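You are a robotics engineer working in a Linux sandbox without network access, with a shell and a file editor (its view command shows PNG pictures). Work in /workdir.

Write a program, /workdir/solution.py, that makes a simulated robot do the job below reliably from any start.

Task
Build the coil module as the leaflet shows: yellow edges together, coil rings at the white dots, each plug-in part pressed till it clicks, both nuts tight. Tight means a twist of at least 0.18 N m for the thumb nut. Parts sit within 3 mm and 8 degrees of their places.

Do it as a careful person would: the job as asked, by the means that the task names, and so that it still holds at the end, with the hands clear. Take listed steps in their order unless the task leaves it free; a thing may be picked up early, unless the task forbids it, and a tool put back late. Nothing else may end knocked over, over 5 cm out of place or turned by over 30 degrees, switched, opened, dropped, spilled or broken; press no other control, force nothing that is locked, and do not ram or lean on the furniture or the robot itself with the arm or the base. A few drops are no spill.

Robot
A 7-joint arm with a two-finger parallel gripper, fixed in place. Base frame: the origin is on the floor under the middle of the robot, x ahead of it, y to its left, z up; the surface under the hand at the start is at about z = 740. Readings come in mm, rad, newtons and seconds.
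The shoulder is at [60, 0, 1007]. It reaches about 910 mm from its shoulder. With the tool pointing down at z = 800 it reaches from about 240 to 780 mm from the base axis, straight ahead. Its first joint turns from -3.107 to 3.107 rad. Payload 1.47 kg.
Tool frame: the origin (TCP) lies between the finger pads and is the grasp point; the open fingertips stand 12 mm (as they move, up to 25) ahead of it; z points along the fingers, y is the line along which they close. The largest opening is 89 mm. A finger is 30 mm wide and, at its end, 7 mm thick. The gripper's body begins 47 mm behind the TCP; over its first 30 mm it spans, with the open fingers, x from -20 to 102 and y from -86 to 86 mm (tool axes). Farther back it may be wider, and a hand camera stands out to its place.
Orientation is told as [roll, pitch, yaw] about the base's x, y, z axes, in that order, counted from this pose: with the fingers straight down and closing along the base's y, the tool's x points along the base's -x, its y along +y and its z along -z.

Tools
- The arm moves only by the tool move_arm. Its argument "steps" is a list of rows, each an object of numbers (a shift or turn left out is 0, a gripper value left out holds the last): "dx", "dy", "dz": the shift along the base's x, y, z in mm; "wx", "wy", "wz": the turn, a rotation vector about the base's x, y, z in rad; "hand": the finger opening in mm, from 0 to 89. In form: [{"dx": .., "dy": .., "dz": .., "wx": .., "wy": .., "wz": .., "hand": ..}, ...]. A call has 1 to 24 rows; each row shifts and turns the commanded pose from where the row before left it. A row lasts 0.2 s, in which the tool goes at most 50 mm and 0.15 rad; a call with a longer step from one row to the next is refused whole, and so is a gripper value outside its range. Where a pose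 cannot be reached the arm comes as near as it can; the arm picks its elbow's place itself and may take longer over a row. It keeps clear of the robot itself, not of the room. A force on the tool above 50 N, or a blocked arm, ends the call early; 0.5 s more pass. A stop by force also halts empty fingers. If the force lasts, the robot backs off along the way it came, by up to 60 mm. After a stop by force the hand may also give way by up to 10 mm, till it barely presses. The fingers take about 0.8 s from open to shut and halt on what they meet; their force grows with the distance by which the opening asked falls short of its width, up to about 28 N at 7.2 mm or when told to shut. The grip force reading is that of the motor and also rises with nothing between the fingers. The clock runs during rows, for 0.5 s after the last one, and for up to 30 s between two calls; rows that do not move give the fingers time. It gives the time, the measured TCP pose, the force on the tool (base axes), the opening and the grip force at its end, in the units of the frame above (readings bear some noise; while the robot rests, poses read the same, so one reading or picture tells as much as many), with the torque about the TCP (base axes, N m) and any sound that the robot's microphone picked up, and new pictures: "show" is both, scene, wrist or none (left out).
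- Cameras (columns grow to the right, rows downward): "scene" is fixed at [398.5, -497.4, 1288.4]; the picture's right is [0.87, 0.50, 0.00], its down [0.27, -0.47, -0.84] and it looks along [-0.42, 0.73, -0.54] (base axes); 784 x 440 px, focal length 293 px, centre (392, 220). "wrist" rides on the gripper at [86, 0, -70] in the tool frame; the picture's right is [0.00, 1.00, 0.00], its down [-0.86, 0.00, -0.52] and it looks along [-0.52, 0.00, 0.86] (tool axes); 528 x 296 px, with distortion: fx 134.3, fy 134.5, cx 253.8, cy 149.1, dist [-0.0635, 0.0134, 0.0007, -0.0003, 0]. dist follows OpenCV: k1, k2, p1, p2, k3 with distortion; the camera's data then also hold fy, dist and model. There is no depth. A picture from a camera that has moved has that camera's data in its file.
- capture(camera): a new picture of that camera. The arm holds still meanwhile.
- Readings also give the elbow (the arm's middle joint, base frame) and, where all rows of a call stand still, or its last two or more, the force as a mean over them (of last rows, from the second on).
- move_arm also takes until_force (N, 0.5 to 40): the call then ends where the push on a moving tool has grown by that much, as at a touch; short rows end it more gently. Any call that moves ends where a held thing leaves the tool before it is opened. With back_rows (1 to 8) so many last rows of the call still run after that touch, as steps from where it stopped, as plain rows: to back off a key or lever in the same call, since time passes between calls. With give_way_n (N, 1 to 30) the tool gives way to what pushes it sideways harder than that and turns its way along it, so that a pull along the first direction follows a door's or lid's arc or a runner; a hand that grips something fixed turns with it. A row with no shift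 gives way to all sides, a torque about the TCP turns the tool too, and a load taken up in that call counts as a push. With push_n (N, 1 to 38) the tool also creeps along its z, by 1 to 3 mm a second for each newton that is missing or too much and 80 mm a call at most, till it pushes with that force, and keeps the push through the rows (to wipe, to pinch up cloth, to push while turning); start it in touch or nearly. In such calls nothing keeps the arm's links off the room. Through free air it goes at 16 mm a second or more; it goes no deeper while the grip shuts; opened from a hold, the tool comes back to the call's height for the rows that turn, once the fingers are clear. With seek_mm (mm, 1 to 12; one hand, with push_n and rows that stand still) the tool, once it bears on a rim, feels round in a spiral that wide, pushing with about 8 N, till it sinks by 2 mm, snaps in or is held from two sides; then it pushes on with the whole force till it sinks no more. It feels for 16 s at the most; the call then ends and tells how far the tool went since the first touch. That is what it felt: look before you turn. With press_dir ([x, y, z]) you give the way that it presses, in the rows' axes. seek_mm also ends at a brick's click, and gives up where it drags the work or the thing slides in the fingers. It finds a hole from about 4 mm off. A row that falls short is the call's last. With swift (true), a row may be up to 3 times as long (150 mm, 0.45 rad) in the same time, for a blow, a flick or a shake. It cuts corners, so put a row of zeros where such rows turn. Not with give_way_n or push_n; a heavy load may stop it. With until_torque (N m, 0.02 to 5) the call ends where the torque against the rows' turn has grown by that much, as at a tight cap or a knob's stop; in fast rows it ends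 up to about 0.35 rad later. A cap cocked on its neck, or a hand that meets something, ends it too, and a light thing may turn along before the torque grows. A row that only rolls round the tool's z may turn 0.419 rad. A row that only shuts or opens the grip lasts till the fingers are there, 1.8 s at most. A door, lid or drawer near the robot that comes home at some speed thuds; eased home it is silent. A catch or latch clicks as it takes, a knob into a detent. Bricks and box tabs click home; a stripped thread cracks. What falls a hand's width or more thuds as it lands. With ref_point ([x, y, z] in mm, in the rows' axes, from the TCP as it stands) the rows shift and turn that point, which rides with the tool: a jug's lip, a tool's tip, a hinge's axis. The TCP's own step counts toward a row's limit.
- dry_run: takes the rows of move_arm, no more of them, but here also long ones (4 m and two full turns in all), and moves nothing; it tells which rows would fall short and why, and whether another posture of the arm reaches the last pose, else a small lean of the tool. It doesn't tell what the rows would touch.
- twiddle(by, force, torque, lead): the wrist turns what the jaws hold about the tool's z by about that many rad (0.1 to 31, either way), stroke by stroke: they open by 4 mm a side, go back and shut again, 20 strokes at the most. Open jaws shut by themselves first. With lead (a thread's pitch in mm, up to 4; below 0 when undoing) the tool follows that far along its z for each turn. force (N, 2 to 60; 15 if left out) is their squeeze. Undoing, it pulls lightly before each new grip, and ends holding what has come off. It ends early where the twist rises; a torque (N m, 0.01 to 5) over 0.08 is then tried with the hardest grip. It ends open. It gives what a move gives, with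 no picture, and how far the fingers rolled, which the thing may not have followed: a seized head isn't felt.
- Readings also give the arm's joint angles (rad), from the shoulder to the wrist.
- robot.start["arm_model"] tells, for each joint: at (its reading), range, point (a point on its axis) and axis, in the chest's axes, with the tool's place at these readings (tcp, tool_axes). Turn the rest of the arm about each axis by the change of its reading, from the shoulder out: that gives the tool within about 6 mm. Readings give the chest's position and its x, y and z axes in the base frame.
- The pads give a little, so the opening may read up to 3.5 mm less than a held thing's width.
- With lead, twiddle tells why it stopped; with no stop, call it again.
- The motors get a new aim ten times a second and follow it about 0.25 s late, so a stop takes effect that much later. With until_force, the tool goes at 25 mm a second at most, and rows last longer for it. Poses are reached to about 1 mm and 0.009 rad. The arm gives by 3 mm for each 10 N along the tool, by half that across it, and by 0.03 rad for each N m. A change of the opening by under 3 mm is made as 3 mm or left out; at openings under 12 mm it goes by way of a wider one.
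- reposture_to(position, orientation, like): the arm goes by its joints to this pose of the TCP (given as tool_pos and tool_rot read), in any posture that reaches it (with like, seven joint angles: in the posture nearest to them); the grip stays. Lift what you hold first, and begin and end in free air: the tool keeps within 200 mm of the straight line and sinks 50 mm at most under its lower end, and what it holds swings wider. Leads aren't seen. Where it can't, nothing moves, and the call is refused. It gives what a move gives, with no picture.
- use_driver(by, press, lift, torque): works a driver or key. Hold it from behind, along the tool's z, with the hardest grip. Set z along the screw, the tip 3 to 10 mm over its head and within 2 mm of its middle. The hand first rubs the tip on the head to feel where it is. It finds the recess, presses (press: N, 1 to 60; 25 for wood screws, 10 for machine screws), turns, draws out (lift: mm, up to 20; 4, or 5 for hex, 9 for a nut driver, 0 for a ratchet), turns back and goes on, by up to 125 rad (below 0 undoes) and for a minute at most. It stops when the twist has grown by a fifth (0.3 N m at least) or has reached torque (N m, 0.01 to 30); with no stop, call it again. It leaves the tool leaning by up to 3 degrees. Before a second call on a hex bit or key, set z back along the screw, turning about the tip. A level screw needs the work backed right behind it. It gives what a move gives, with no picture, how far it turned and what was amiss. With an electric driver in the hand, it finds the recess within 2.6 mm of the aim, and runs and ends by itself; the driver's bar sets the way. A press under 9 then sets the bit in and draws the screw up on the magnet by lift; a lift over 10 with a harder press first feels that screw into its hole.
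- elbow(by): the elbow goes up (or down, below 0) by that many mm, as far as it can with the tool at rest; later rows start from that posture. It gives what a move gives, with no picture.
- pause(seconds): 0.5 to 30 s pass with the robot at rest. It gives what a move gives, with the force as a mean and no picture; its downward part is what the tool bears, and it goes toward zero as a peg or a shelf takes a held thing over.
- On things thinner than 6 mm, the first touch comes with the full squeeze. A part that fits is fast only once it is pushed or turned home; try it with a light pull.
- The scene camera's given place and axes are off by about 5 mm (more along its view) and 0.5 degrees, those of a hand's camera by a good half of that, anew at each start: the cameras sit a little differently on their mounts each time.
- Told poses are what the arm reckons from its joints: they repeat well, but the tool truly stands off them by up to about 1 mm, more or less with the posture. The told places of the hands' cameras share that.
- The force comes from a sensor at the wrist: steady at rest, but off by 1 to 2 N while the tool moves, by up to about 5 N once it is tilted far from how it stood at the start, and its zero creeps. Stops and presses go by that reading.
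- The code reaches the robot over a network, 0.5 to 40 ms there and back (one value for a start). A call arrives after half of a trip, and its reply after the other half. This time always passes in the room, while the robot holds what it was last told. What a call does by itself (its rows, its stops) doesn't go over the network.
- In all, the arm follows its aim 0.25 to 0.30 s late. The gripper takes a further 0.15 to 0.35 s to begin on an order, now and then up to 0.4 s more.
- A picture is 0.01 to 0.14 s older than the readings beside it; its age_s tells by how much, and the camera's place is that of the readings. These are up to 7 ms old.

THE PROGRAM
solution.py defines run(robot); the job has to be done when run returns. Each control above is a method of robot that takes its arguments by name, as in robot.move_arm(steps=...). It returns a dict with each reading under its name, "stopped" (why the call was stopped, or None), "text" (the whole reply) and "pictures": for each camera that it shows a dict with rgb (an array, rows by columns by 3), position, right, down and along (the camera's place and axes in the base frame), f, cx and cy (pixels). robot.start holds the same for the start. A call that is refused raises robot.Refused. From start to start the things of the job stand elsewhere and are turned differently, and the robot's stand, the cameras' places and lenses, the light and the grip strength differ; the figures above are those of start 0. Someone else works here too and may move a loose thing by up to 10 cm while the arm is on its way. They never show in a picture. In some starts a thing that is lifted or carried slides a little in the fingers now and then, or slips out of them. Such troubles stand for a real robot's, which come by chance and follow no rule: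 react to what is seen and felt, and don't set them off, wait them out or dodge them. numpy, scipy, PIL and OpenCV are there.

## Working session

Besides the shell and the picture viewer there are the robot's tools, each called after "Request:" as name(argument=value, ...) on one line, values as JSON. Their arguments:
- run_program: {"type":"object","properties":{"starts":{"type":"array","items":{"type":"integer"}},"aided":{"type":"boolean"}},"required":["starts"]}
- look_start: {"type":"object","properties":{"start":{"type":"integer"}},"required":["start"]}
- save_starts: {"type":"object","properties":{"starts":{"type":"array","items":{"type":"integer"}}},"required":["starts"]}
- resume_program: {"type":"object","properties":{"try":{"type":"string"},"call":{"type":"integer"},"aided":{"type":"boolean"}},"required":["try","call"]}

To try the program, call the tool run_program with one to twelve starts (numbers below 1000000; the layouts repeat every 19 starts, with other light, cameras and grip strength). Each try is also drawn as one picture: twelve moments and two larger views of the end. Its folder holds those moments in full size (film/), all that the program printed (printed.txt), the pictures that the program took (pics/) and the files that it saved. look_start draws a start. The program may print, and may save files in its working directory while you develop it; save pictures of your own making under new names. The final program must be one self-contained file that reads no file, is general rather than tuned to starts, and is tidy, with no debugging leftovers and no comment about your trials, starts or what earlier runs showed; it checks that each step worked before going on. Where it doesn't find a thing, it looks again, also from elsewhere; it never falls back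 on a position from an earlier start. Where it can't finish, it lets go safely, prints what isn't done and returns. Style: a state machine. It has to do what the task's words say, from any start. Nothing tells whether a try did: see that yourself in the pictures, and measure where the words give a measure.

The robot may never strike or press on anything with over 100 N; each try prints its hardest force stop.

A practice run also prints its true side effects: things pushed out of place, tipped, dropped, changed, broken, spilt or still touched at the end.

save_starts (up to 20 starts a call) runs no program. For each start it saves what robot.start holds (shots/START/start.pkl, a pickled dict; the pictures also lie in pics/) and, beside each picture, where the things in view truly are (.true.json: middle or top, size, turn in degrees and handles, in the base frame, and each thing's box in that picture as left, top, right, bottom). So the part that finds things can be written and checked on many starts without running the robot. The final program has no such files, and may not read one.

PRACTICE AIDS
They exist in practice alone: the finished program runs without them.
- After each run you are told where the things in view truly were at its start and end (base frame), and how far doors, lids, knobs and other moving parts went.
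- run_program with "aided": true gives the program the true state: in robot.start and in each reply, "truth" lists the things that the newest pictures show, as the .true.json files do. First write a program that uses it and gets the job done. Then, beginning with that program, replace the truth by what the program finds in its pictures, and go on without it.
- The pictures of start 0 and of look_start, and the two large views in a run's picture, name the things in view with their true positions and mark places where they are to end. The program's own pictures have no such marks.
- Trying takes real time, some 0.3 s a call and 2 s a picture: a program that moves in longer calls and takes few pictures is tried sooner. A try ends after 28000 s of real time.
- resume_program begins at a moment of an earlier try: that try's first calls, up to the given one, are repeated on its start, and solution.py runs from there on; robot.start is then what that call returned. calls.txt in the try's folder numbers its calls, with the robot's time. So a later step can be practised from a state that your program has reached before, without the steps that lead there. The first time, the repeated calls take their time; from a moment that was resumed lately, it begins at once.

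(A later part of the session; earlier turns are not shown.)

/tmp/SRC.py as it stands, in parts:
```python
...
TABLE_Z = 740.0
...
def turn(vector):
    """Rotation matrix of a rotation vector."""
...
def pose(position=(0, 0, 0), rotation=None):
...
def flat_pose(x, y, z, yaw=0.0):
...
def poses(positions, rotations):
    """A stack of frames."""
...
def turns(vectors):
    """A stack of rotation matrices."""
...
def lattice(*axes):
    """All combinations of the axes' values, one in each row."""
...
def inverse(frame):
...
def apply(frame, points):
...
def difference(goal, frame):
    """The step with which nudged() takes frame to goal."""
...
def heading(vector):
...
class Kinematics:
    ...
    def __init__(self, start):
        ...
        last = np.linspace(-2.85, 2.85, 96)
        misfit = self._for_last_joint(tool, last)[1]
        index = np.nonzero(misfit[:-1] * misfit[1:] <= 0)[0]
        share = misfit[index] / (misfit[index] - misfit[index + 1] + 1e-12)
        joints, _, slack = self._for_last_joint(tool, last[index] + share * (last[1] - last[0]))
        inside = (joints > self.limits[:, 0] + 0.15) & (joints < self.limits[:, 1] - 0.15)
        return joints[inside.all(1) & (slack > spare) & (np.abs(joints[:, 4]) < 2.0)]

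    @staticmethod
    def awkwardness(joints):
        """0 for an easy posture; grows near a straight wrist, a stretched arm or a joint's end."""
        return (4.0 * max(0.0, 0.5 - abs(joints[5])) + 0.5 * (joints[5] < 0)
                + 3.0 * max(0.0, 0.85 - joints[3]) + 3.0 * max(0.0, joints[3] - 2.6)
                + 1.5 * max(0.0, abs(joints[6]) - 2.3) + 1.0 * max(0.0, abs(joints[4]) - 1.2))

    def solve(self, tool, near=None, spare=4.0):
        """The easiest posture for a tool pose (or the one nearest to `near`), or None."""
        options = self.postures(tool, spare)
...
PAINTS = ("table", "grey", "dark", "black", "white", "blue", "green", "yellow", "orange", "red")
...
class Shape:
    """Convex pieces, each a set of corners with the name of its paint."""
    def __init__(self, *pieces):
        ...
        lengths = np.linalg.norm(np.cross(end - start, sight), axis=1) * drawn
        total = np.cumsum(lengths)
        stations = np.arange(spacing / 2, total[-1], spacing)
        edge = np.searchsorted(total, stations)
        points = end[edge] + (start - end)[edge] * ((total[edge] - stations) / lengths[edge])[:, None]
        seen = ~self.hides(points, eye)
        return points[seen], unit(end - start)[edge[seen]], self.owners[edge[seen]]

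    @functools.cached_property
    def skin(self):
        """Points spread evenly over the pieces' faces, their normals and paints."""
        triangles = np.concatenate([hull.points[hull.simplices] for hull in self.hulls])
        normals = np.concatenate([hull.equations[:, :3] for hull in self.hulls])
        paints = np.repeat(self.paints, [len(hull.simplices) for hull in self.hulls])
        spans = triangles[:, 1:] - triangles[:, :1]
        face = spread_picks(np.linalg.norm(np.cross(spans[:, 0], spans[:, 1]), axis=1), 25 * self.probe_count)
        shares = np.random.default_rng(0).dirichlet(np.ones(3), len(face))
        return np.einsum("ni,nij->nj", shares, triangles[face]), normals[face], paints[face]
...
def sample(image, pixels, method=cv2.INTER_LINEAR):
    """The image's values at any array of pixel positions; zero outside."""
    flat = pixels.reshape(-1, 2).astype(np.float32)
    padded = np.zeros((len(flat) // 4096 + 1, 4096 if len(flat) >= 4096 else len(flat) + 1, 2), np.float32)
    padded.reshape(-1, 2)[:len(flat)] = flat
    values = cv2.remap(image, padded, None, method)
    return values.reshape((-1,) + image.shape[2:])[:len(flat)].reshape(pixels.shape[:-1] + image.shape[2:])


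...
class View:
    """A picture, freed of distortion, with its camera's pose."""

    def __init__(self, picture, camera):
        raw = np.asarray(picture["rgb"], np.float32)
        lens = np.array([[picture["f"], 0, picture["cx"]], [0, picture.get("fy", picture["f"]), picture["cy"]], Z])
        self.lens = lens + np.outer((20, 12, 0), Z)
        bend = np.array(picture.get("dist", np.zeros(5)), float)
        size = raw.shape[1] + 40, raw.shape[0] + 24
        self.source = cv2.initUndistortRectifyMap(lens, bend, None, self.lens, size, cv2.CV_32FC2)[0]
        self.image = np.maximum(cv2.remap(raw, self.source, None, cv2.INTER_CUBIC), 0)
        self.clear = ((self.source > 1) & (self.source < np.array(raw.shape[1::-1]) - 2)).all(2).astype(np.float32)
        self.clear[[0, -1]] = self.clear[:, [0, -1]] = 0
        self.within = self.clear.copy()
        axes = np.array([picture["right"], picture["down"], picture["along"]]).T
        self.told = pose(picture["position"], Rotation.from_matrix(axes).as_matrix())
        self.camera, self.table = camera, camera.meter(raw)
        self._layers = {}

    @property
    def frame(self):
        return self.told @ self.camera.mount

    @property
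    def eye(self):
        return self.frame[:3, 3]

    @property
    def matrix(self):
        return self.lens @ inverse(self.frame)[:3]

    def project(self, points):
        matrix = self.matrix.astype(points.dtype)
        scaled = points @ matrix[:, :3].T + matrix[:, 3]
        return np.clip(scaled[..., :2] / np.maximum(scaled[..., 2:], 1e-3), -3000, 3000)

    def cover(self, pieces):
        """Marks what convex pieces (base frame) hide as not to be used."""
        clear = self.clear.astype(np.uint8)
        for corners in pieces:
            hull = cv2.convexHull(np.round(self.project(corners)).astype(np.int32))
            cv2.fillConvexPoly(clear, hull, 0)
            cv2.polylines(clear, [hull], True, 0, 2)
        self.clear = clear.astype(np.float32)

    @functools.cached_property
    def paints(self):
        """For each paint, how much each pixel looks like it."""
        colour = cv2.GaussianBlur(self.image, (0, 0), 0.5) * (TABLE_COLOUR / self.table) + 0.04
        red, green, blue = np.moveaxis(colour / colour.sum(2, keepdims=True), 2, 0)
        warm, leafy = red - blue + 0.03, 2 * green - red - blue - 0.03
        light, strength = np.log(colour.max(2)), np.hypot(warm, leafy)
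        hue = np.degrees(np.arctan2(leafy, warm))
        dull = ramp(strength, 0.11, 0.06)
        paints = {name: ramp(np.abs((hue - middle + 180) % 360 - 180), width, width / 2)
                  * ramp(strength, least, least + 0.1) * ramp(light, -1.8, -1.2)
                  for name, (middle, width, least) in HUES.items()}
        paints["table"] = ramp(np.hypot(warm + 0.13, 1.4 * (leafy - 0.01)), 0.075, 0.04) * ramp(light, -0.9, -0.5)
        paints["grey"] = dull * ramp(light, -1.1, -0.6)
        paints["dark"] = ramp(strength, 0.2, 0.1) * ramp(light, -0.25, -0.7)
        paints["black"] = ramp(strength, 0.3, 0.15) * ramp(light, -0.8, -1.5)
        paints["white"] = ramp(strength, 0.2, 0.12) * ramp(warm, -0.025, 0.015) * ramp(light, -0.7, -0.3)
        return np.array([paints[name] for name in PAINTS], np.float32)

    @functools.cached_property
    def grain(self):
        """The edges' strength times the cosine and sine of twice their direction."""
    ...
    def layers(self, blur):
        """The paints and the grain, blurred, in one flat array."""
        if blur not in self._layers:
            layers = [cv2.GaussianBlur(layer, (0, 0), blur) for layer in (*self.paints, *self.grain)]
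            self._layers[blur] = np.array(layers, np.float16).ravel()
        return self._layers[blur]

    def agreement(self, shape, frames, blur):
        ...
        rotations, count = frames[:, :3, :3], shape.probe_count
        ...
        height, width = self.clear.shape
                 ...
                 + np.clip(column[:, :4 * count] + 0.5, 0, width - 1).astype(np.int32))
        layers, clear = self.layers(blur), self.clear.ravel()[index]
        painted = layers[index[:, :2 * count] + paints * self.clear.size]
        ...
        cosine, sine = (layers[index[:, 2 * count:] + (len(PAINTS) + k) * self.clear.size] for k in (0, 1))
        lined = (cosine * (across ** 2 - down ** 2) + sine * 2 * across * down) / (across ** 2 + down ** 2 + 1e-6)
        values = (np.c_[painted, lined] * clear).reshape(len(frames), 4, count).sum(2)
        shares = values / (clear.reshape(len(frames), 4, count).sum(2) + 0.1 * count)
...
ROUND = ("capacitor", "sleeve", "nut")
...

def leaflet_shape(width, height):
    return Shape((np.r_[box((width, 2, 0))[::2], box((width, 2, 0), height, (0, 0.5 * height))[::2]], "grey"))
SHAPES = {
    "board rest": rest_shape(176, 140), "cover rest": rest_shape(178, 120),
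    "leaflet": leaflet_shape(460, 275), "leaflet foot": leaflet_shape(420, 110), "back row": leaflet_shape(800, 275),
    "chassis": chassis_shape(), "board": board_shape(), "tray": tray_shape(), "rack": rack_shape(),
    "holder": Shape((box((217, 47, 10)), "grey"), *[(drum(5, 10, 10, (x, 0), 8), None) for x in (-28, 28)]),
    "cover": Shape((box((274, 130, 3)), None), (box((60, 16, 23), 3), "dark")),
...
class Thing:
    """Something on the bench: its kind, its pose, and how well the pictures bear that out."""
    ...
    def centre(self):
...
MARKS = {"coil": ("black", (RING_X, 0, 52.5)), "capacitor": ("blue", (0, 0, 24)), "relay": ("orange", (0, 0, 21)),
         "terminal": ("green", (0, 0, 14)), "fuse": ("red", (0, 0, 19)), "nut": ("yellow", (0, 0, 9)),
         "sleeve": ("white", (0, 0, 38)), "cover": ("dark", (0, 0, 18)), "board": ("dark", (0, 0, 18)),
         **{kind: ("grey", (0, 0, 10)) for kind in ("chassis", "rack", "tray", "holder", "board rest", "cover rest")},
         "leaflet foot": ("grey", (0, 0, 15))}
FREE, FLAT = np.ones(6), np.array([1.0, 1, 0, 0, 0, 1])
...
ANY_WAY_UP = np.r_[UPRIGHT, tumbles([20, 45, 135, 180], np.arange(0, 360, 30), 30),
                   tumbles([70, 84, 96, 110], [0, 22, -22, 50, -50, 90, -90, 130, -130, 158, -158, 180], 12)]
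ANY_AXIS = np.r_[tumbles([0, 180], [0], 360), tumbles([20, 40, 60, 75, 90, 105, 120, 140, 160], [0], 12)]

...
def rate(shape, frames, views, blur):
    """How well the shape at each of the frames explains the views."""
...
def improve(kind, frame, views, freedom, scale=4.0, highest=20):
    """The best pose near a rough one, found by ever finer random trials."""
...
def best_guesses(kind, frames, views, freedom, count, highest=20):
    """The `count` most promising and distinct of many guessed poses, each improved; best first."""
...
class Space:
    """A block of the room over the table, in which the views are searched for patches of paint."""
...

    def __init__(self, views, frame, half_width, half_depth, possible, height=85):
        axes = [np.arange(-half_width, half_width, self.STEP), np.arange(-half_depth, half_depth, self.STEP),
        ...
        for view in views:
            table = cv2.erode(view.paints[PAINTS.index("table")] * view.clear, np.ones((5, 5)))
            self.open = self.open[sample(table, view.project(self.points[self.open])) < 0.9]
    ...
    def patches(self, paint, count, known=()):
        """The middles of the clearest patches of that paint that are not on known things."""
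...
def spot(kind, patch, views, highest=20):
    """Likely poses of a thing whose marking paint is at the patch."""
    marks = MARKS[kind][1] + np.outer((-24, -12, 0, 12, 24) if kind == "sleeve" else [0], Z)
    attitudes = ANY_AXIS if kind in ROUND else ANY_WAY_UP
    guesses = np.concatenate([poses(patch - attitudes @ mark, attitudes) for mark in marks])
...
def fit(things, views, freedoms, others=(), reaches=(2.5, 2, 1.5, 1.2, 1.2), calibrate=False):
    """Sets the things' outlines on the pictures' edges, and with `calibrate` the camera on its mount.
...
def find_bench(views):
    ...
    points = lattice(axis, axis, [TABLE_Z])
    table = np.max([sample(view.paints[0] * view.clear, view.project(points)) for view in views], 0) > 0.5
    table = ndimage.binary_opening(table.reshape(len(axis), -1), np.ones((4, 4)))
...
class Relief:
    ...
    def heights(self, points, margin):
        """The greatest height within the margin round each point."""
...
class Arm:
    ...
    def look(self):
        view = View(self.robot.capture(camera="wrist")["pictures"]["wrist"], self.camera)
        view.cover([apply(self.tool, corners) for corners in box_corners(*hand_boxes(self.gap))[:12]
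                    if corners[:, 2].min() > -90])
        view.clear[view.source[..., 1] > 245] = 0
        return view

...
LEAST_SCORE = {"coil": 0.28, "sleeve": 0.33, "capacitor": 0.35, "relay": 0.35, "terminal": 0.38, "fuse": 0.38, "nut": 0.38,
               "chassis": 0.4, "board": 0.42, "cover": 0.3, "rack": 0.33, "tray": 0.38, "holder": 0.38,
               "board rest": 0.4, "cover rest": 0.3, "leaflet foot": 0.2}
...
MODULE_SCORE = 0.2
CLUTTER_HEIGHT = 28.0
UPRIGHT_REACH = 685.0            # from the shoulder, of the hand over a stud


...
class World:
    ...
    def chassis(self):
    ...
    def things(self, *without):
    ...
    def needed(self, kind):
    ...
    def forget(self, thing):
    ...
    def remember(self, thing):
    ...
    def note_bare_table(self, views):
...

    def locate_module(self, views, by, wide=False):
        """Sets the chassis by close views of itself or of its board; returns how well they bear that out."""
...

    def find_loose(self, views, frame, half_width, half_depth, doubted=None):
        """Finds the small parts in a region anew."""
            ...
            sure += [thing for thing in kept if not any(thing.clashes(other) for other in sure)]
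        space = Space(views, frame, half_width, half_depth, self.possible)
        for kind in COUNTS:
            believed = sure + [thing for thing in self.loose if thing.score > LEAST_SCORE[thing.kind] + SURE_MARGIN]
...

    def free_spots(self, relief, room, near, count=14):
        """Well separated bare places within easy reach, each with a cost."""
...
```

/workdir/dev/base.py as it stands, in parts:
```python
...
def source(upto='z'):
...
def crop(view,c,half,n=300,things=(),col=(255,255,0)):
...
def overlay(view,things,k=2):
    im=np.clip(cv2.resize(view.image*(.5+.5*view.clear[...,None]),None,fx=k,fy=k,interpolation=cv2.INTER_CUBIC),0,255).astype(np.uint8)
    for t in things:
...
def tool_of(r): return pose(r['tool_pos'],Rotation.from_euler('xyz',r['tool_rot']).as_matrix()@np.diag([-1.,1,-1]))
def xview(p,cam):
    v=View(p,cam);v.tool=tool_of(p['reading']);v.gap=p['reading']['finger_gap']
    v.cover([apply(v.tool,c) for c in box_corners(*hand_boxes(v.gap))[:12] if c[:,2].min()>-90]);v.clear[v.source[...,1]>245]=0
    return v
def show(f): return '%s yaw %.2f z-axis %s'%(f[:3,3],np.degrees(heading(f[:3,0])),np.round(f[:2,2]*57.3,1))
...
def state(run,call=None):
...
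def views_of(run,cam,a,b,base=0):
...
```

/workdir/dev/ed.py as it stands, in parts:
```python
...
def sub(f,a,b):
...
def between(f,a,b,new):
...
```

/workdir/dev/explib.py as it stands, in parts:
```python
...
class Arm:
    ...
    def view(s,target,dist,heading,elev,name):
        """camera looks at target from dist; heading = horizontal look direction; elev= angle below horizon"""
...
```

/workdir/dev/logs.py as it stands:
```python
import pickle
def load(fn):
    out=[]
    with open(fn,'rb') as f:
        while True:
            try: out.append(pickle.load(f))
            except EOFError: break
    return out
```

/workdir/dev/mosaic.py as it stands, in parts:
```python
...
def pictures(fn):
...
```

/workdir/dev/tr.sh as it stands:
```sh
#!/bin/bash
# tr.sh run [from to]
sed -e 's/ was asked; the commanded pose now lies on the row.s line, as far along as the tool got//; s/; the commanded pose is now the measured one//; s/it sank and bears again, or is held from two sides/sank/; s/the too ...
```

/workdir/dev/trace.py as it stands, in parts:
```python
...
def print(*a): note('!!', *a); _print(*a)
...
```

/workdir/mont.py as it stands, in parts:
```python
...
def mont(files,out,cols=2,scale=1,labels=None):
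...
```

View /workdir/runs/022_start9/film.png

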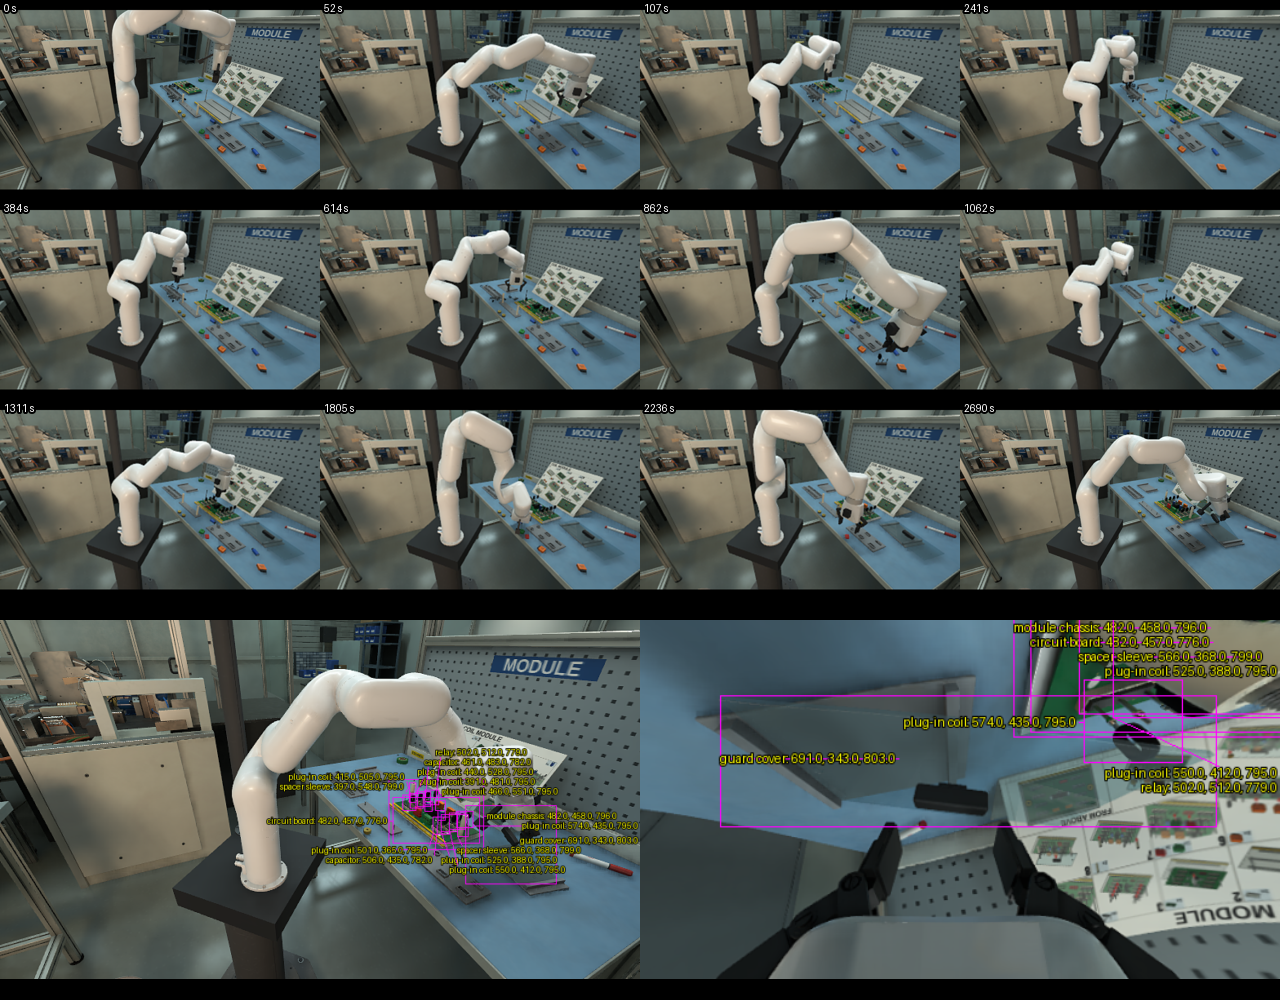

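```bash
cd /workdir && cat src/c_shapes.py; cat dev/mosaic.py | head -40; sed -n 1,200p runs/022_start8/calls.txt | sed -n '150,200p' | awk '{printf "%s %s %s; ", $1,$2,$4}'
```

```text
# ---------------------------------------------------------------- shapes made of convex pieces

PAINTS = ("table", "grey", "dark", "black", "white", "blue", "green", "yellow", "orange", "red")


def box(size, bottom=0.0, at=(0, 0)):
    corners = np.array(list(itertools.product((-0.5, 0.5), (-0.5, 0.5), (0, 1))))
    return corners * size + (at[0], at[1], bottom)


def drum(diameter, height, bottom=0.0, at=(0, 0), sides=16, top=None):
    angles = np.arange(sides) * 2 * math.pi / sides
    rim = np.c_[np.cos(angles), np.sin(angles), 0 * angles] * 0.5 / math.cos(math.pi / sides / 1.7)
    return np.r_[rim * diameter, rim * (top or diameter) + Z * height] + (at[0], at[1], bottom)


def oval_ring(thickness, width, height, bottom, x):
    """Hull of an oval wire ring that stands in the y-z plane."""
    points = []
    for swell in np.radians([-90, -55, -20, 20, 55, 90]):
        radius = (width - thickness + thickness * math.cos(swell)) / 2
        for angle in np.radians(np.arange(0, 181, 30)):
            reach = (height - width) / 2 + radius * math.sin(angle)
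            points += [(x + thickness / 2 * math.sin(swell), radius * math.cos(angle),
                        bottom + height / 2 + side * reach) for side in (-1, 1)]
    return np.array(points)


def spread_picks(weights, count):
    """Indices of `count` items, evenly spread and as frequent as their weights."""
    total = np.cumsum(weights)
    return np.searchsorted(total, (np.arange(count) + 0.5) / count * total[-1])


class Shape:
    """Convex pieces, each a set of corners with the name of its paint."""

    def __init__(self, *pieces):
        self.pieces = [corners for corners, _ in pieces]
        self.paints = np.array([PAINTS.index(paint) if paint else -1 for _, paint in pieces])
        self.corners = np.concatenate(self.pieces)
        planes, edges, sides, owners, first = [], [], [], [], 0
        self.hulls = [ConvexHull(corners) for corners in self.pieces]
        for index, hull in enumerate(self.hulls):
            planes.append(np.unique(hull.equations.round(5), axis=0))
            for face, triangle in enumerate(hull.simplices):
                for opposite, other in enumerate(hull.neighbors[face]):
                    normals = hull.equations[[face, other], :3]
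                    if face < other and normals[0] @ normals[1] < 0.9995:
                        edges.append(np.delete(triangle, opposite) + first)
                        sides.append(normals)
                        owners.append(index)
            first += len(hull.points)
        self.edges, self.sides, self.owners = np.array(edges), np.array(sides), np.array(owners)
        self.creased = (self.sides[:, 0] * self.sides[:, 1]).sum(1) < 0.5
        self.planes = np.concatenate(planes)
        self.first_planes = np.cumsum([0] + [len(group) for group in planes[:-1]])
        self.extremes = self.corners[ConvexHull(self.corners).vertices]
        self.middle = (self.corners.min(0) + self.corners.max(0)) / 2
        self.radius = np.linalg.norm(self.corners - self.middle, axis=1).max()
        self.probe_count = 24 if self.radius < 60 else 60
        self._sketches = {}

    def distance(self, points):
        """About how far outside the shape the points lie; negative inside."""
        outside = points @ self.planes[:, :3].T + self.planes[:, 3]
        return np.maximum.reduceat(outside, self.first_planes, axis=1).min(1)

    def hides(self, points, eye, pieces=None):
        """Which of the points the shape, or its first pieces, hide from the eye (all in its frame)."""
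        outside = points @ self.planes[:, :3].T + self.planes[:, 3] + 0.12
        rate = (eye - points) @ self.planes[:, :3].T
        crossing = -outside / np.where(np.abs(rate) < 1e-9, 1e-9, rate)
        enter = np.maximum.reduceat(np.where(rate <= -1e-9, crossing, 0.0), self.first_planes, axis=1)
        leave = np.minimum.reduceat(np.where(rate > -1e-9, crossing, 1.0), self.first_planes, axis=1)
        return (np.maximum(enter, 0.0) < np.minimum(leave, 1.0))[:, :pieces].any(1)

    def outline(self, eye, spacing):
        """Evenly spread points on the edges that the eye sees, their directions and pieces."""
        start, end = self.corners[self.edges.T]
        sight = unit(eye - start)
        facing = (self.sides * sight[:, None]).sum(2)
        drawn = (facing[:, 0] * facing[:, 1] < 0) | (self.creased & (facing.min(1) > 0.15))
        lengths = np.linalg.norm(np.cross(end - start, sight), axis=1) * drawn
        total = np.cumsum(lengths)
        stations = np.arange(spacing / 2, total[-1], spacing)
        edge = np.searchsorted(total, stations)
        points = end[edge] + (start - end)[edge] * ((total[edge] - stations) / lengths[edge])[:, None]
        seen = ~self.hides(points, eye)
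        return points[seen], unit(end - start)[edge[seen]], self.owners[edge[seen]]

    def skin(self):
        """Points spread evenly over the pieces' faces, their normals and paints."""
        triangles = np.concatenate([hull.points[hull.simplices] for hull in self.hulls])
        normals = np.concatenate([hull.equations[:, :3] for hull in self.hulls])
        paints = np.repeat(self.paints, [len(hull.simplices) for hull in self.hulls])
        spans = triangles[:, 1:] - triangles[:, :1]
        face = spread_picks(np.linalg.norm(np.cross(spans[:, 0], spans[:, 1]), axis=1), 25 * self.probe_count)
        shares = np.random.default_rng(0).dirichlet(np.ones(3), len(face))
        return np.einsum("ni,nij->nj", shares, triangles[face]), normals[face], paints[face]

    def _sketch(self, toward):
        """Probes on the paint, just beside the shape, on its edges and a step along those."""
        count, eye = self.probe_count, self.middle + toward * (160 + self.radius)
        points, normals, paints = self.skin
        facing = np.maximum((normals * unit(eye - points)).sum(1) - 0.2, 0)
        facing[facing > 0] *= ~self.hides(points[facing > 0], eye)
        shown = np.bincount(paints + 1, facing)[paints + 1]
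        on = spread_picks(facing * (paints >= 0) / np.sqrt(shown + 1e-9), count)
        edge, along, owners = self.outline(eye, self.radius / 14)
        aside = unit(np.cross(along, eye - edge)) * (2 + self.radius / 50)
        beside, beside_paints = np.r_[edge + aside, edge - aside], np.tile(self.paints[owners], 2)
        empty = ~self.hides(2 * beside - eye, eye)
        off = spread_picks(empty * (beside_paints >= 0) + 1e-9, count)
        lined = spread_picks(np.ones(len(edge)), 2 * count)
        probes = np.r_[points[on], beside[off], edge[lined], edge[lined] + along[lined]]
        return probes.astype(np.float32), np.r_[paints[on], beside_paints[off]]

    def sketches(self, towards):
        """The probes and their paints for each of many lines of sight."""
        cells = np.round(towards * 3).astype(int)
        _, first, back = np.unique(cells @ (1, 8, 64), return_index=True, return_inverse=True)
        cells = [tuple(cell) for cell in cells[first]]
        for cell in set(cells) - set(self._sketches):
            self._sketches[cell] = self._sketch(unit(cell))
        return [np.array(part)[back] for part in zip(*map(self._sketches.get, cells))]
import sys,glob,numpy as np,cv2
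sys.path.insert(0,'dev');sys.path.insert(0,'.')
from logs import load
from cam import *
from PIL import Image
def survey(n):
    fn=[f for f in glob.glob('runs/0*_start%d/log.pkl'%n) if f.split('/')[1][:3] in('008','009','010')][0]
    L=load(fn);pics=[];truth={}
    last=L[0][2]
    for name,k,r in L[1:]:
        if name=='capture':
            p=dict(r['pictures']['wrist']);p['reading']=last;p['truth']=r.get('truth');pics.append(p)
        elif isinstance(r,dict): last=r
    return L[0][2],pics
if False:
    st,pics=survey(0)
    print(len(pics),pics[0].keys())
    print(pics[0]['truth'][:3])
    for p in pics: print(np.round(p['position']),np.round(p['along'],2))

def mosaic(n,res=1.0,z=748):
    st,pics=survey(n)
    a=np.array(pics[5]['position'])-pics[0]['position'];a[2]=0;ex=a/np.linalg.norm(a);ey=np.cross([0,0,1],ex)
    o=np.mean([p['position'] for p in pics],0);o[2]=z
    o=o-ey*50
    xs=np.arange(-620,620,res);ys=-np.arange(-300,260,res)
    P=o+xs[None,:,None]*ex+ys[:,None,None]*ey
    best=np.full(P.shape[:2],1e9);out=np.zeros(P.shape,np.uint8)
    for p in pics:
        uv=project(p,P).astype(np.float32)
        d=np.linalg.norm(P-p['position'],axis=-1)
        ok=(uv[...,0]>0)&(uv[...,0]<527)&(uv[...,1]>0)&(uv[...,1]<295)&((P-p['position'])@p['along']>50)
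        ok&=~((uv[...,1]>140)&(np.abs(uv[...,0]-254)<130))
        m=ok&(d<best)
        im=cv2.remap(p['rgb'],uv[...,0],uv[...,1],cv2.INTER_CUBIC)
        out[m]=im[m];best[m]=d[m]
    return out

def pictures(fn):
    L=load(fn);pics=[];last=L[0][2]
150 294.2 move_arm; 151 295.7 move_arm; 152 300.8 move_arm; 153 302.0 move_arm; 154 302.7 capture; 155 305.1 move_arm; 156 305.4 capture; 157 307.2 move_arm; 158 309.0 move_arm; 159 316.7 move_arm; 160 318.2 move_arm; 161 320.8 move_arm; 162 322.1 move_arm; 163 327.1 move_arm; 164 328.4 move_arm; 165 330.1 reposture_to; 166 331.3 move_arm; 167 331.6 capture; 168 336.7 move_arm; 169 337.4 capture; 170 342.5 move_arm; 171 343.8 move_arm; 172 345.4 reposture_to; 173 346.7 move_arm; 174 347.0 capture; 175 352.0 move_arm; 176 352.3 capture; 177 362.1 move_arm; 178 367.1 move_arm; 179 368.3 move_arm; 180 368.6 capture; 181 370.0 move_arm; 182 371.1 move_arm; 183 374.9 move_arm; 184 376.6 move_arm; 185 378.0 move_arm; 186 382.4 move_arm; 187 384.0 move_arm; 188 384.2 capture; 189 386.6 move_arm; 190 386.8 capture; 191 388.3 move_arm; 192 389.3 move_arm; 193 391.0 move_arm; 194 394.7 move_arm; 195 396.1 move_arm; 196 398.4 move_arm; 197 403.1 move_arm; 198 404.7 move_arm; 199 406.4 reposture_to; 200 407.6 move_arm; 
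```

```bash
cd /workdir && for s in 8 9 10; do W=200 dev/tr.sh 022_start$s | grep "snap\|FIT" | sed 's/{.push_n.: //; s/, .seek_mm.: /s/; s/F\[[^]]*\] gap//; s/hold.*//; s/ snap .*went/ went/; s/  */ /g' | awk '/FIT/{printf "\n%s %s %s", $2,$3,$6; next}{printf " |%s",$0}' | grep '|' | cut -c1-110; done; W=200 dev/tr.sh 022_start9 | grep -B7 -A12 '!! try_again: the coil' | grep -v "module by" | cut -c1-150
```

```text
coil w2 0>0 | 128 24s4} 2.4 left -4.4 off [-0.3 0.2] went [-0.8, 0.6, -7.3]
coil w2 0>0 | 159 24s4} 2.4 left 1.6 off [-0.7 -0.2] went [-1.0, -0.6, -7.3]
coil w2 0>0 | 194 24s4} 2.4 left 2.5 off [-0.6 0.5] went [-0.5, 0.7, -7.0]
coil w7 0>0 | 312 24s4} 6.4 left -0.1 off [-0.1 0. ] went [0.9, 0.3, -6.7]
coil w2 0>0 | 398 24s4} 2.4 left -2.9 off [0. 0.5] went [0.1, 0.1, -6.1]
coil w2 0>0 | 451 24s4} 2.4 left -0.6 off [0.2 0.5] went [-0.5, 0.2, -7.0]
coil w2 0>0 | 506 24s4} 2.4 left -3.5 off [-0.2 0.4] went [0.1, 0.0, -5.9]
coil w7 0>0 | 539 24s4} 6.8 left -1.4 off [-1. -0.5] went [-2.6, -1.9, -8.0]
capacitor w18 0>0 | 592 24s4} 18.0 left 1.8 off [0.5 0.7] went [0.2, -0.2, -6.6]
capacitor w18 0>0 | 663 24s4} 17.6 left 2.1 off [0.1 0.4] went [0.3, -0.3, -6.4]
relay w13 0>0 | 713 24s4} 12.8 left 0.7 off [-0.3 0.8] went [-0.8, 0.6, -6.6]
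relay w13 0>0 | 765 24s4} 12.8 left 0.9 off [-1. -1.2] went [-0.6, -2.2, -6.7]
terminal w14 0>0 | 823 24s4} 14.1 left 0.2 off [-0.3 1.5] went [0.3, 1.9, -6.6]
fuse w9 0>0 | 911 20} 9.2 left 1.2 off [0.6 1.7] snap 
coil w2 1>0 | 143 24s4} 2.4 left 1.0 off [0.3 1.3] went [0.1, 0.6, -6.7]
coil w2 0>0 | 178 24s4} 2.4 left -4.6 off [-0.6 0.4] went [0.2, 0.1, -6.6]
coil w2 0>0 | 212 24s4} 2.4 left 1.3 off [-0.2 0.6] went [-0.2, 0.4, -6.8]
coil w2 0>0 | 263 24s4} 2.4 left -0.2 off [-0.4 0.5] went [-0.3, -0.3, -7.0]
coil w2 0>0 | 349 24s4} 2.4 left -0.7 off [0.4 0.5] went [0.1, -0.3, -7.0]
coil w2 0>0 | 421 24s4} 2.4 left -0.2 off [ 0.2 -0.1] went [-0.3, 0.7, -8.0]
coil w2 0>0 | 475 24s4} 2.4 left -0.4 off [0. 0.4] went [-0.3, -0.1, -6.4]
coil w7 0>0 | 652 24s4} 6.5 left 0.9 off [0.1 2. ] went [2.3, 1.2, -6.8]
capacitor w18 0>0 | 705 24s4} 17.5 left 1.9 off [0.1 0.5] went [-0.1, -0.1, -6.5]
capacitor w18 0>0 | 813 24s4} 18.0 left 1.6 off [-0.5 -0.3] went [-0.5, -0.8, -6.3]
relay w13 0>0 | 873 24s4} 12.7 left 1.8 off [-0.3 0. ] went [-0.6, -0.2, -6.5]
relay w13 0>0 | 922 24s4} 12.7 left 0.8 off [-0.2 0.2] went [-0.4, -0.4, -7.0]
terminal w14 0>0 | 972 24s4} 13.9 left -0.1 off [-0.5 0.7] went [-0.3, 0.1, -6.3]
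fuse w9 0>0 | 1030 20} 9.1 left -0.5 off [0.5 1.1] snap 
coil w2 1>0 | 131 24s4} 2.4 left -0.5 off [-0.4 -1.5] went [-1.0, -0.9, -7.0]
coil w2 1>0 | 158 24s4} 2.4 left -5.8 off [0.4 0.6] went [0.5, -0.8, -7.2]
coil w2 0>0 | 193 24s4} 2.4 left -0.9 off [-0.8 -0.7] went [-1.8, -0.2, -7.3]
coil w2 1>0 | 224 24s4} 2.4 left 1.2 off [0.3 0.2] went [0.0, 0.0, -6.6]
coil w2 0>0 | 257 24s4} 2.4 left 0.7 off [-0.2 0.2] went [0.1, -0.8, -7.1]
coil w2 0>0 | 320 24s4} 2.4 left 1.3 off [ 0.4 -0.8] went [-0.5, -1.2, -8.0]
coil w2 0>0 | 371 24s4} 2.4 left 1.0 off [ 1. -1.] went [0.6, -1.5, -8.0]
coil w7 0>0 | 419 24s4} 6.5 left 0.4 off [ 0.5 -0.3] went [2.7, -3.1, -8.0]
capacitor w18 0>0 | 461 24s4} 17.6 left 1.4 off [-0. -0.] went [-0.1, -0.1, -6.4]
capacitor w18 0>0 | 505 24s4} 18.0 left 2.0 off [-0.4 -0. ] went [-0.1, 0.0, -6.3]
relay w13 0>0 | 570 24s4} 12.8 left 2.6 off [-0.2 -1.2] went [-1.3, -2.7, -6.3]
relay w13 0>0 | 692 24s4} 12.8 left 2.4 off [-0.2 0.2] went [-1.8, -0.7, -7.2]
terminal w14 0>0 | 743 24s4} 13.9 left 2.6 off [ 2.9 -3.5] went [1.3, -5.5, -7.5]
fuse w9 0>0 | 815 26s3} 9.2 left -0.8 off [1.4 0.7] went [-3.3, -3.5, -6.7]
      in_hand [-1.9  0.  -4.7] [ 0.  -3.8 -0. ] TO(tool) [ 1.  -0.7  3.7] tilt 9/4
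[607 t=1347 r=2026] plug
      608 {'uf': 3} F[0.2 0.  0.5] gap 6.5 left 12.0 off [-0.2 -0.2]  #4: touch 
      609 {'push_n': 24, 'seek_mm': 4} F[0.7 8.3 5.5] gap 6.5 left 10.7 off [ 1.7 -1.3]   went [2.5, -1.5, -1.5]
[609 t=1366 r=2076] try_again
!! try_again: the coil does not go in
[610 t=1368 r=2080] recover
      in_hand [-0.7  0.  -0.2] [-0.  -2.5 -0. ] TO(tool) [0.8 0.  4.7] tilt 8/2
[613 t=1377 r=2091] set_down
      614 {'uf': 3} F[0.5 0.2 0.4] gap 6.5 left 13.2 off [ 0.2 -0.5]  #3: touch 
      615 19.0 F[ 0.3  0.  -0.1] gap 18.7 left 13.1 off [ 0.1 -0.5]   
[616 t=1382 r=2096] find_module
[622 t=1397 r=2112] inspect
    coil 0.55 at [336.7 575.  773.4] tilt 0 TO [-0.7  1.  -0.4]
    FIT coil w7 o19/19 lean 0>0 c2.8 hold [19.   0.  65.2]
      642 {'uf': 6} F[ 0.3  0.2 -0.2] gap 18.7   
      643 0.0 F[0.4 0.1 0.1] gap 6.5   
```

```bash
cd /workdir && export OMP_NUM_THREADS=1 && cat > dev/x.py <<'EOF'
from base import *
kin,cam,w=state('022_start9')
V=views_of('022_start9',cam,1142,1156)
print([v.call for v in V]);T=[t for t in V[0].truth if 'cover' in t['name']][0];print(T)
V3=V[:3]
for hi in (20,60):
  for tilt in (10,20,30):
    f=pose(T['centre'],turn(Z*np.radians(119))@turn(Y*np.radians(-tilt)))@pose(-SHAPES['cover'].middle)
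    t=improve('cover',f,V3,FREE,3.0,hi);a=t.score;fit([t],V3,[FREE],w.things(w.big.get('cover')))
    print(hi,tilt,'%.2f'%a,t.centre,show(t.frame),rate(t.shape,t.frame[None],V3,.8), apply(t.frame,t.shape.extremes)[:,2].min())
mont([crop(v,T['centre'],170,420,[t]) for v in V3],'v/a.png',3)
EOF
cd dev && python x.py
```

```text
[1146, 1148, 1150, 1153]
{'name': 'guard cover', 'centre': [692.0, 344.0, 803.0], 'size': [274.0, 130.0, 26.0], 'yaw': 118.0, 'tilt': 17, 'foot_top_z': [747.0, 860.0]}
20 10 0.52 [691.27 343.8  800.88] [689.35 345.89 788.19] yaw 118.24 z-axis [ 8.5 -9.2] [0.51] 755.7618006582253
20 20 0.54 [691.64 342.57 804.12] [689.22 345.57 791.7 ] yaw 118.45 z-axis [ 10.7 -13.3] [0.54] 748.2475634528848
20 30 0.40 [692.45 342.12 812.59] [689.88 347.12 800.87] yaw 116.76 z-axis [ 11.4 -22. ] [0.39] 741.4020498680811
60 10 0.52 [690.96 343.51 805.56] [688.91 345.96 792.96] yaw 118.19 z-axis [  9.  -10.8] [0.52] 756.8613231621349
60 20 0.54 [691.64 342.57 804.12] [689.22 345.57 791.7 ] yaw 118.45 z-axis [ 10.7 -13.3] [0.54] 748.2475634528848
60 30 0.40 [692.45 342.12 812.59] [689.88 347.12 800.87] yaw 116.76 z-axis [ 11.4 -22. ] [0.39] 741.4020498680811
```

View /workdir/v/a.png

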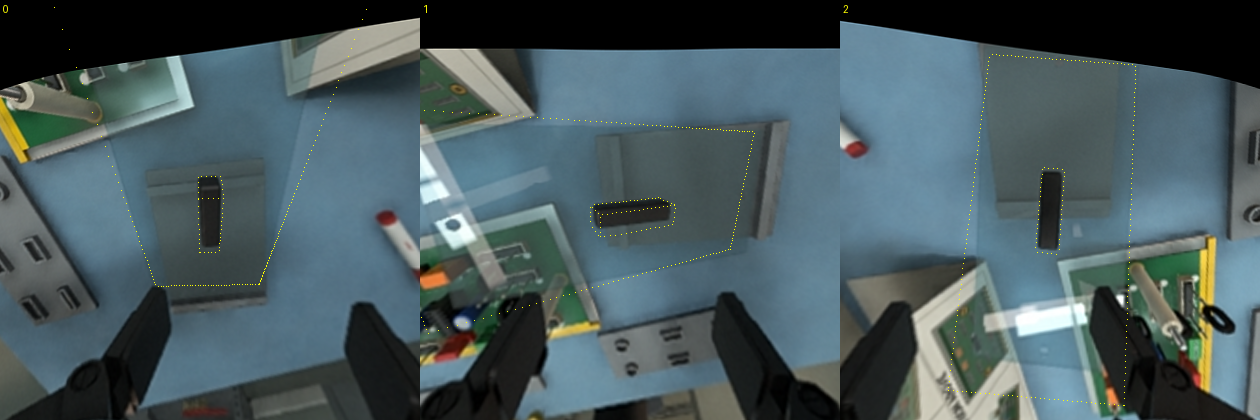

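```bash
cd /workdir && cat dev/ed.py && cp -r src old/src_022 && cd dev && cat > e.py <<'EOF'
from ed import *
# ---- memory
sub('d_view','''    values = cv2.remap(image, padded, None, method)
''','''    values = cv2.remap(image, padded, None, method) / np.float32(255 if image.dtype == np.uint8 else 1)
''')
sub('d_view','''    """The image's values at any array of pixel positions; zero outside."""''','''    """The image's values at any array of pixel positions; zero outside, and at most one for an image of bytes."""''')
between('d_view','''        self.source = cv2.initUndistortRectifyMap''','''        axes = np.array([picture["right"]''','''        source = cv2.initUndistortRectifyMap(lens, bend, None, self.lens, size, cv2.CV_32FC2)[0]
        self.image = np.maximum(cv2.remap(raw, source, None, cv2.INTER_CUBIC), 0)
        self.within = ((source > 1) & (source < np.array(raw.shape[1::-1]) - 2)).all(2) * np.uint8(255)
        self.within[[0, -1]] = self.within[:, [0, -1]] = 0
        self.clear = self.within * (source[..., 1] < last_row)
''')
sub('d_view','''    def __init__(self, picture, camera):
        raw''','''    def __init__(self, picture, camera, last_row=np.inf):
        raw''')
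between('d_view','''        clear = self.clear.astype(np.uint8)''','''    @functools.cached_property
    def paints''','''        for corners in pieces:
            hull = cv2.convexHull(np.round(self.project(corners)).astype(np.int32))
            cv2.fillConvexPoly(self.clear, hull, 0)
            cv2.polylines(self.clear, [hull], True, 0, 2)

''')
sub('d_view','''        return np.array([paints[name] for name in PAINTS], np.float32)

    @functools.cached_property
    def grain''','''        return (np.array([paints[name] for name in PAINTS]) * 255.9).astype(np.uint8)

    def grain''')
between('d_view','''            layers = [cv2.GaussianBlur(layer''','''        return self._layers[blur]''','''            layers = [cv2.GaussianBlur(layer, (0, 0), blur) for layer in (*self.paints / np.float32(255), *self.grain())]
            self._layers[blur] = np.round(np.array(layers) * 75).astype(np.int8).ravel()
''')
sub('d_view','''        layers, clear = self.layers(blur), self.clear.ravel()[index]''','''        layers, clear = self.layers(blur), self.clear.ravel()[index] > 0''')
sub('d_view','''        values = (np.c_[painted, lined] * clear).reshape(len(frames), 4, count).sum(2)''','''        values = (np.c_[painted, lined] * clear).reshape(len(frames), 4, count).sum(2) / 75''')
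sub('d_view','''lined = (cosine * (across ** 2 - down ** 2) + sine * 2 * across * down)''','''lined = (cosine * (across ** 2 - down ** 2) + 2 * across * down * sine)''')
sub('d_view','''        """The paints and the grain, blurred, in one flat array."""''','''        """The paints and the grain, blurred and in 75ths, in one flat array."""''')
sub('i_arm','''["pictures"]["wrist"], self.camera)''','''["pictures"]["wrist"], self.camera, last_row=245)''')
sub('i_arm','''        view.clear[view.source[..., 1] > 245] = 0
''','')
sub('g_search','''view.paints[PAINTS.index("table")] * view.clear, np.ones''','''view.paints[0] & view.clear, np.ones''')
sub('g_search','''view.paints[0] * view.clear''','''view.paints[0] & view.clear''')
sub('k_world','''view.paints[0] * view.clear''','''view.paints[0] & view.clear''')
s=open('base.py').read()
s=s.replace("v=View(p,cam);v.tool","v=View(p,cam,245);v.tool").replace(";v.clear[v.source[...,1]>245]=0","").replace("(.5+.5*view.clear[...,None])","(.5+.5/255*view.clear[...,None])")
open('base.py','w').write(s)

# ---- the module as one shape
sub('f_models','''def leaflet_shape(''','''def module_shape(fitted):
    """The chassis with what is fitted to it so far; of the clear cover only the handle."""
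    pieces = []
    for kind, frame in [("chassis", np.eye(4)), *fitted]:
        pieces += [(apply(frame, corners), paint) for corners, paint in SHAPES[kind].parts[kind == "cover":]]
    return Shape(*pieces, probes=150)


def leaflet_shape(''')
sub('c_shapes','''    def __init__(self, *pieces):
        self.pieces = [corners for corners, _ in pieces]''','''    def __init__(self, *pieces, probes=None):
        self.parts, self.pieces = pieces, [corners for corners, _ in pieces]''')
sub('c_shapes','''self.probe_count = 24 if self.radius < 60 else 60''','''self.probe_count = probes or (24 if self.radius < 60 else 60)''')
between('k_world','''    def locate_module(''','''    def find_loose(''','''    def add_fitted(self, kind, place):
        self.fitted.append((kind, place))
        SHAPES["module"] = module_shape(self.fitted)

    def locate_module(self, views, wide=False):
        """Sets the chassis by close views of all that is built so far; returns how well they bear that out."""
        kind, frame = "module" if self.fitted else "chassis", self.chassis.frame
        found = Thing(kind, frame, rate(SHAPES[kind], frame[None], views, 0.8)[0])
        rivals = [improve(kind, frame, views, FLAT, 3.0)]
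        if wide and rivals[0].score < LEAST_SCORE["chassis"]:
            slides = lattice(*[np.arange(-120, 121, 8)] * 2, np.radians(np.arange(-60, 61, 5)))
            rivals += best_guesses(kind, frame @ poses(slides * (1, 1, 0), turns(slides * Z)), views, FLAT, 3)
        found = max([found, *rivals], key=lambda thing: thing.score + 0.05 * (thing is found))
        if found.score > MODULE_SCORE:
            fit([found], views, [FREE if wide and not self.fitted else FLAT], [*self.loose, self.big["leaflet"]], (2, 1.5, 1.2, 1.2))
            self.chassis.frame = flat_pose(*found.frame[:3, 3], heading(found.frame[:3, 0]))
        return found.score

    def find_askew(self, old, views):
        """Finds the board or the cover anew round its last place, however it lies."""
        found = [improve(old.kind, old.frame, views, FREE, 3.0, MODULE_TOP)]
        space = Space(views, pose((*old.centre[:2], TABLE_Z)), 135, 135, self.possible, MODULE_TOP + 35)
        for patch in space.patches(MARKS[old.kind][0], 3, self.things(old)):
            found += spot(old.kind, patch, views, MODULE_TOP)
        best = max(found, key=lambda thing: thing.score + 0.015 * (thing is found[0]))
        if best.score < 0.9 * LEAST_SCORE[old.kind] or np.linalg.norm(best.centre - old.centre) > 30:
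            self.forget(old)
        if best.score >= 0.9 * LEAST_SCORE[old.kind]:
            fit([best], views, [FREE], self.things(old))
            self.remember(best)
        self.note_bare_table(views)

''')
sub('k_world','''CLUTTER_HEIGHT = 28.0
''','''CLUTTER_HEIGHT = 28.0
MODULE_TOP = 118.0
''')
sub('k_world','''        space = Space(views, frame, half_width, half_depth, self.possible)
''','''        space = Space(views, frame, half_width, half_depth, self.possible, max(85, self.highest_foot + 15))
''')
between('k_world','''    @staticmethod
    def highest''','''    def free_spots''','''    @property
    def highest_foot(self):
        return 45 if self.needed("cover") else MODULE_TOP

    def highest(self, ground, point):
        """How high over the table a part's foot may be near that point."""
        return float(np.clip(ground.heights(point, 25), 12, self.highest_foot)) + 2

''')
sub('g_search','''ANY_AXIS = ''','''ASKEW = Rotation.from_euler("ZXY", lattice(np.arange(0, 360, 6), *[np.arange(-30, 31, 10)] * 2), degrees=True).as_matrix()
ANY_AXIS = ''')
sub('g_search','''    attitudes = ANY_AXIS if kind in ROUND else ANY_WAY_UP''','''    attitudes = ANY_AXIS if kind in ROUND else ASKEW if kind in ("board", "cover") else ANY_WAY_UP''')
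sub('g_search','''def __init__(self, views, frame, half_width, half_depth, possible, height=85):''','''def __init__(self, views, frame, half_width, half_depth, possible, height):''')
EOF
python e.py; cat > x.py <<'EOF'
from base import *
import resource
for run in sys.argv[1:]:
    fs=sorted(glob.glob('runs/%s/state_*.pkl'%run));calls=[int(f[-8:-4]) for f in fs]
    kin,cam,w0=state(run,calls[0]);ref=w0.chassis.frame.copy();print(run,show(ref))
    P=pictures('runs/%s/log.pkl'%run)[1];last=None;line=''
    for p in P:
        if p['call']<calls[1] or p['call']>1200: continue
        T=tool_of(p['reading']);loc=apply(inverse(ref),T[:3,3]);gap=p['reading']['finger_gap']
        if abs(loc[0])>150 or abs(loc[1])>90 or gap>80: continue
        _,_,w=state(run,p['call'])
        if len(w.fitted)!=last:
            last=len(w.fitted);t0=time.time();SHAPES['module']=module_shape(w.fitted);print(line);line='%d:'%last
        if last not in (1,5,9,12,13,14,15,16,17,18,19): continue
        v=xview(p,cam);w.chassis.frame=ref@flat_pose(1,-1,0,.005);t0=time.time();s=w.locate_module([v]);d=difference(w.chassis.frame,ref)
        line+=' %.0f(%.1f %.1f %.1f)'%(100*s,d[0],d[1],np.degrees(d[5]))
    print(line,'%.1fs'%(time.time()-t0),resource.getrusage(0).ru_maxrss//1000)
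EOF
export OMP_NUM_THREADS=1; (python x.py 022_start8 | grep -v '^[0-9]*:$' | cut -c1-260 > /tmp/a.txt &) ; python x.py 022_start10 | grep -v '^[0-9]*:$' | cut -c1-260; sleep 5; cat /tmp/a.txt
```

```text
import os
def _f(f): return '/workdir/'+f if '.' in f else '/workdir/src/'+f+'.py'
def sub(f,a,b):
    f=_f(f)
    s=open(f).read(); assert s.count(a)==1,(f,s.count(a),a); open(f,'w').write(s.replace(a,b))
def between(f,a,b,new):
    f=_f(f)
    s=open(f).read(); assert s.count(a)==1,(f,s.count(a),a); i=s.index(a); j=s.index(b,i+1) if b else len(s); open(f,'w').write(s[:i]+new+s[j:])
022_start10 [398.09 478.74 739.41] yaw -49.24 z-axis [0. 0.]

1: 41(1.2 0.5 0.2) 39(1.4 0.7 0.2)
5: 50(0.5 0.6 0.0) 42(-0.4 0.6 -0.0)
9: 42(-0.3 0.9 -0.0) 36(-0.3 1.0 -0.1)
12: 44(0.7 -0.2 -0.1) 35(-0.2 0.0 -0.0)
13: 37(-0.2 1.2 -0.0) 35(-0.2 0.9 -0.0)
14: 33(0.0 -0.6 0.0) 30(0.3 0.1 -0.0)
15: 45(0.4 0.4 -0.1) 45(0.6 0.0 -0.2) 42(0.1 -0.5 0.1) 40(0.1 -0.3 0.1) 42(0.1 -0.7 0.1) 41(0.2 -0.3 0.1) 35(-0.0 0.1 -0.1) 39(0.1 -0.3 0.1) 42(0.2 -0.5 0.1)
16: 43(-0.0 -0.7 0.2) 41(0.1 -0.4 0.1) 38(-0.1 -0.5 0.1)
17: 38(-0.0 -0.6 0.1) 22(0.5 -0.1 0.1) 21(0.3 -0.1 0.0)
18: 26(0.4 -0.3 0.0) 27(0.1 -0.5 0.3) 27(0.2 -0.5 0.1) 29(0.8 0.4 0.1) 26(0.1 -0.6 0.3) 26(0.1 -0.4 0.3) 27(0.1 -0.7 0.2) 28(0.2 -0.7 0.2) 27(0.1 -0.6 0.1) 1.5s 489
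022_start8 [477.25 454.8  739.75] yaw -44.93 z-axis [0. 0.]

1: 36(0.2 -0.4 0.1) 40(0.6 0.5 0.4)
5: 45(0.3 0.8 -0.2) 36(0.3 1.1 -0.3)
9: 36(-0.2 -0.7 0.2) 30(0.0 -0.8 0.3)
12: 37(0.6 1.6 -0.0) 33(0.7 1.3 0.3)
13: 36(0.5 -1.4 0.4) 28(0.5 -1.4 0.5)
14: 34(0.6 -0.9 -0.0) 29(0.6 -1.2 0.3)
15: 41(0.4 -0.3 0.0) 46(0.8 0.1 -0.0) 42(0.6 -0.8 0.1)
16: 37(-0.1 -0.3 0.2) 36(0.2 -0.1 0.1)
17: 35(0.5 -0.7 0.1) 21(0.6 -0.6 0.1) 21(0.4 -0.8 0.1) 21(0.6 -0.6 0.1) 26(1.1 -0.4 -0.0) 20(0.0 -1.4 0.3) 22(0.5 -1.1 0.2) 29(-0.0 -0.3 0.3) 29(-0.2 -0.4 0.3)
18: 30(0.1 0.2 0.3) 31(1.1 0.2 0.1) 26(0.5 -0.8 0.2)
19: 29(0.4 -0.6 0.2) 26(-0.2 -0.5 0.2) 27(-0.4 -0.7 0.1)
20: 0.2s 429
```

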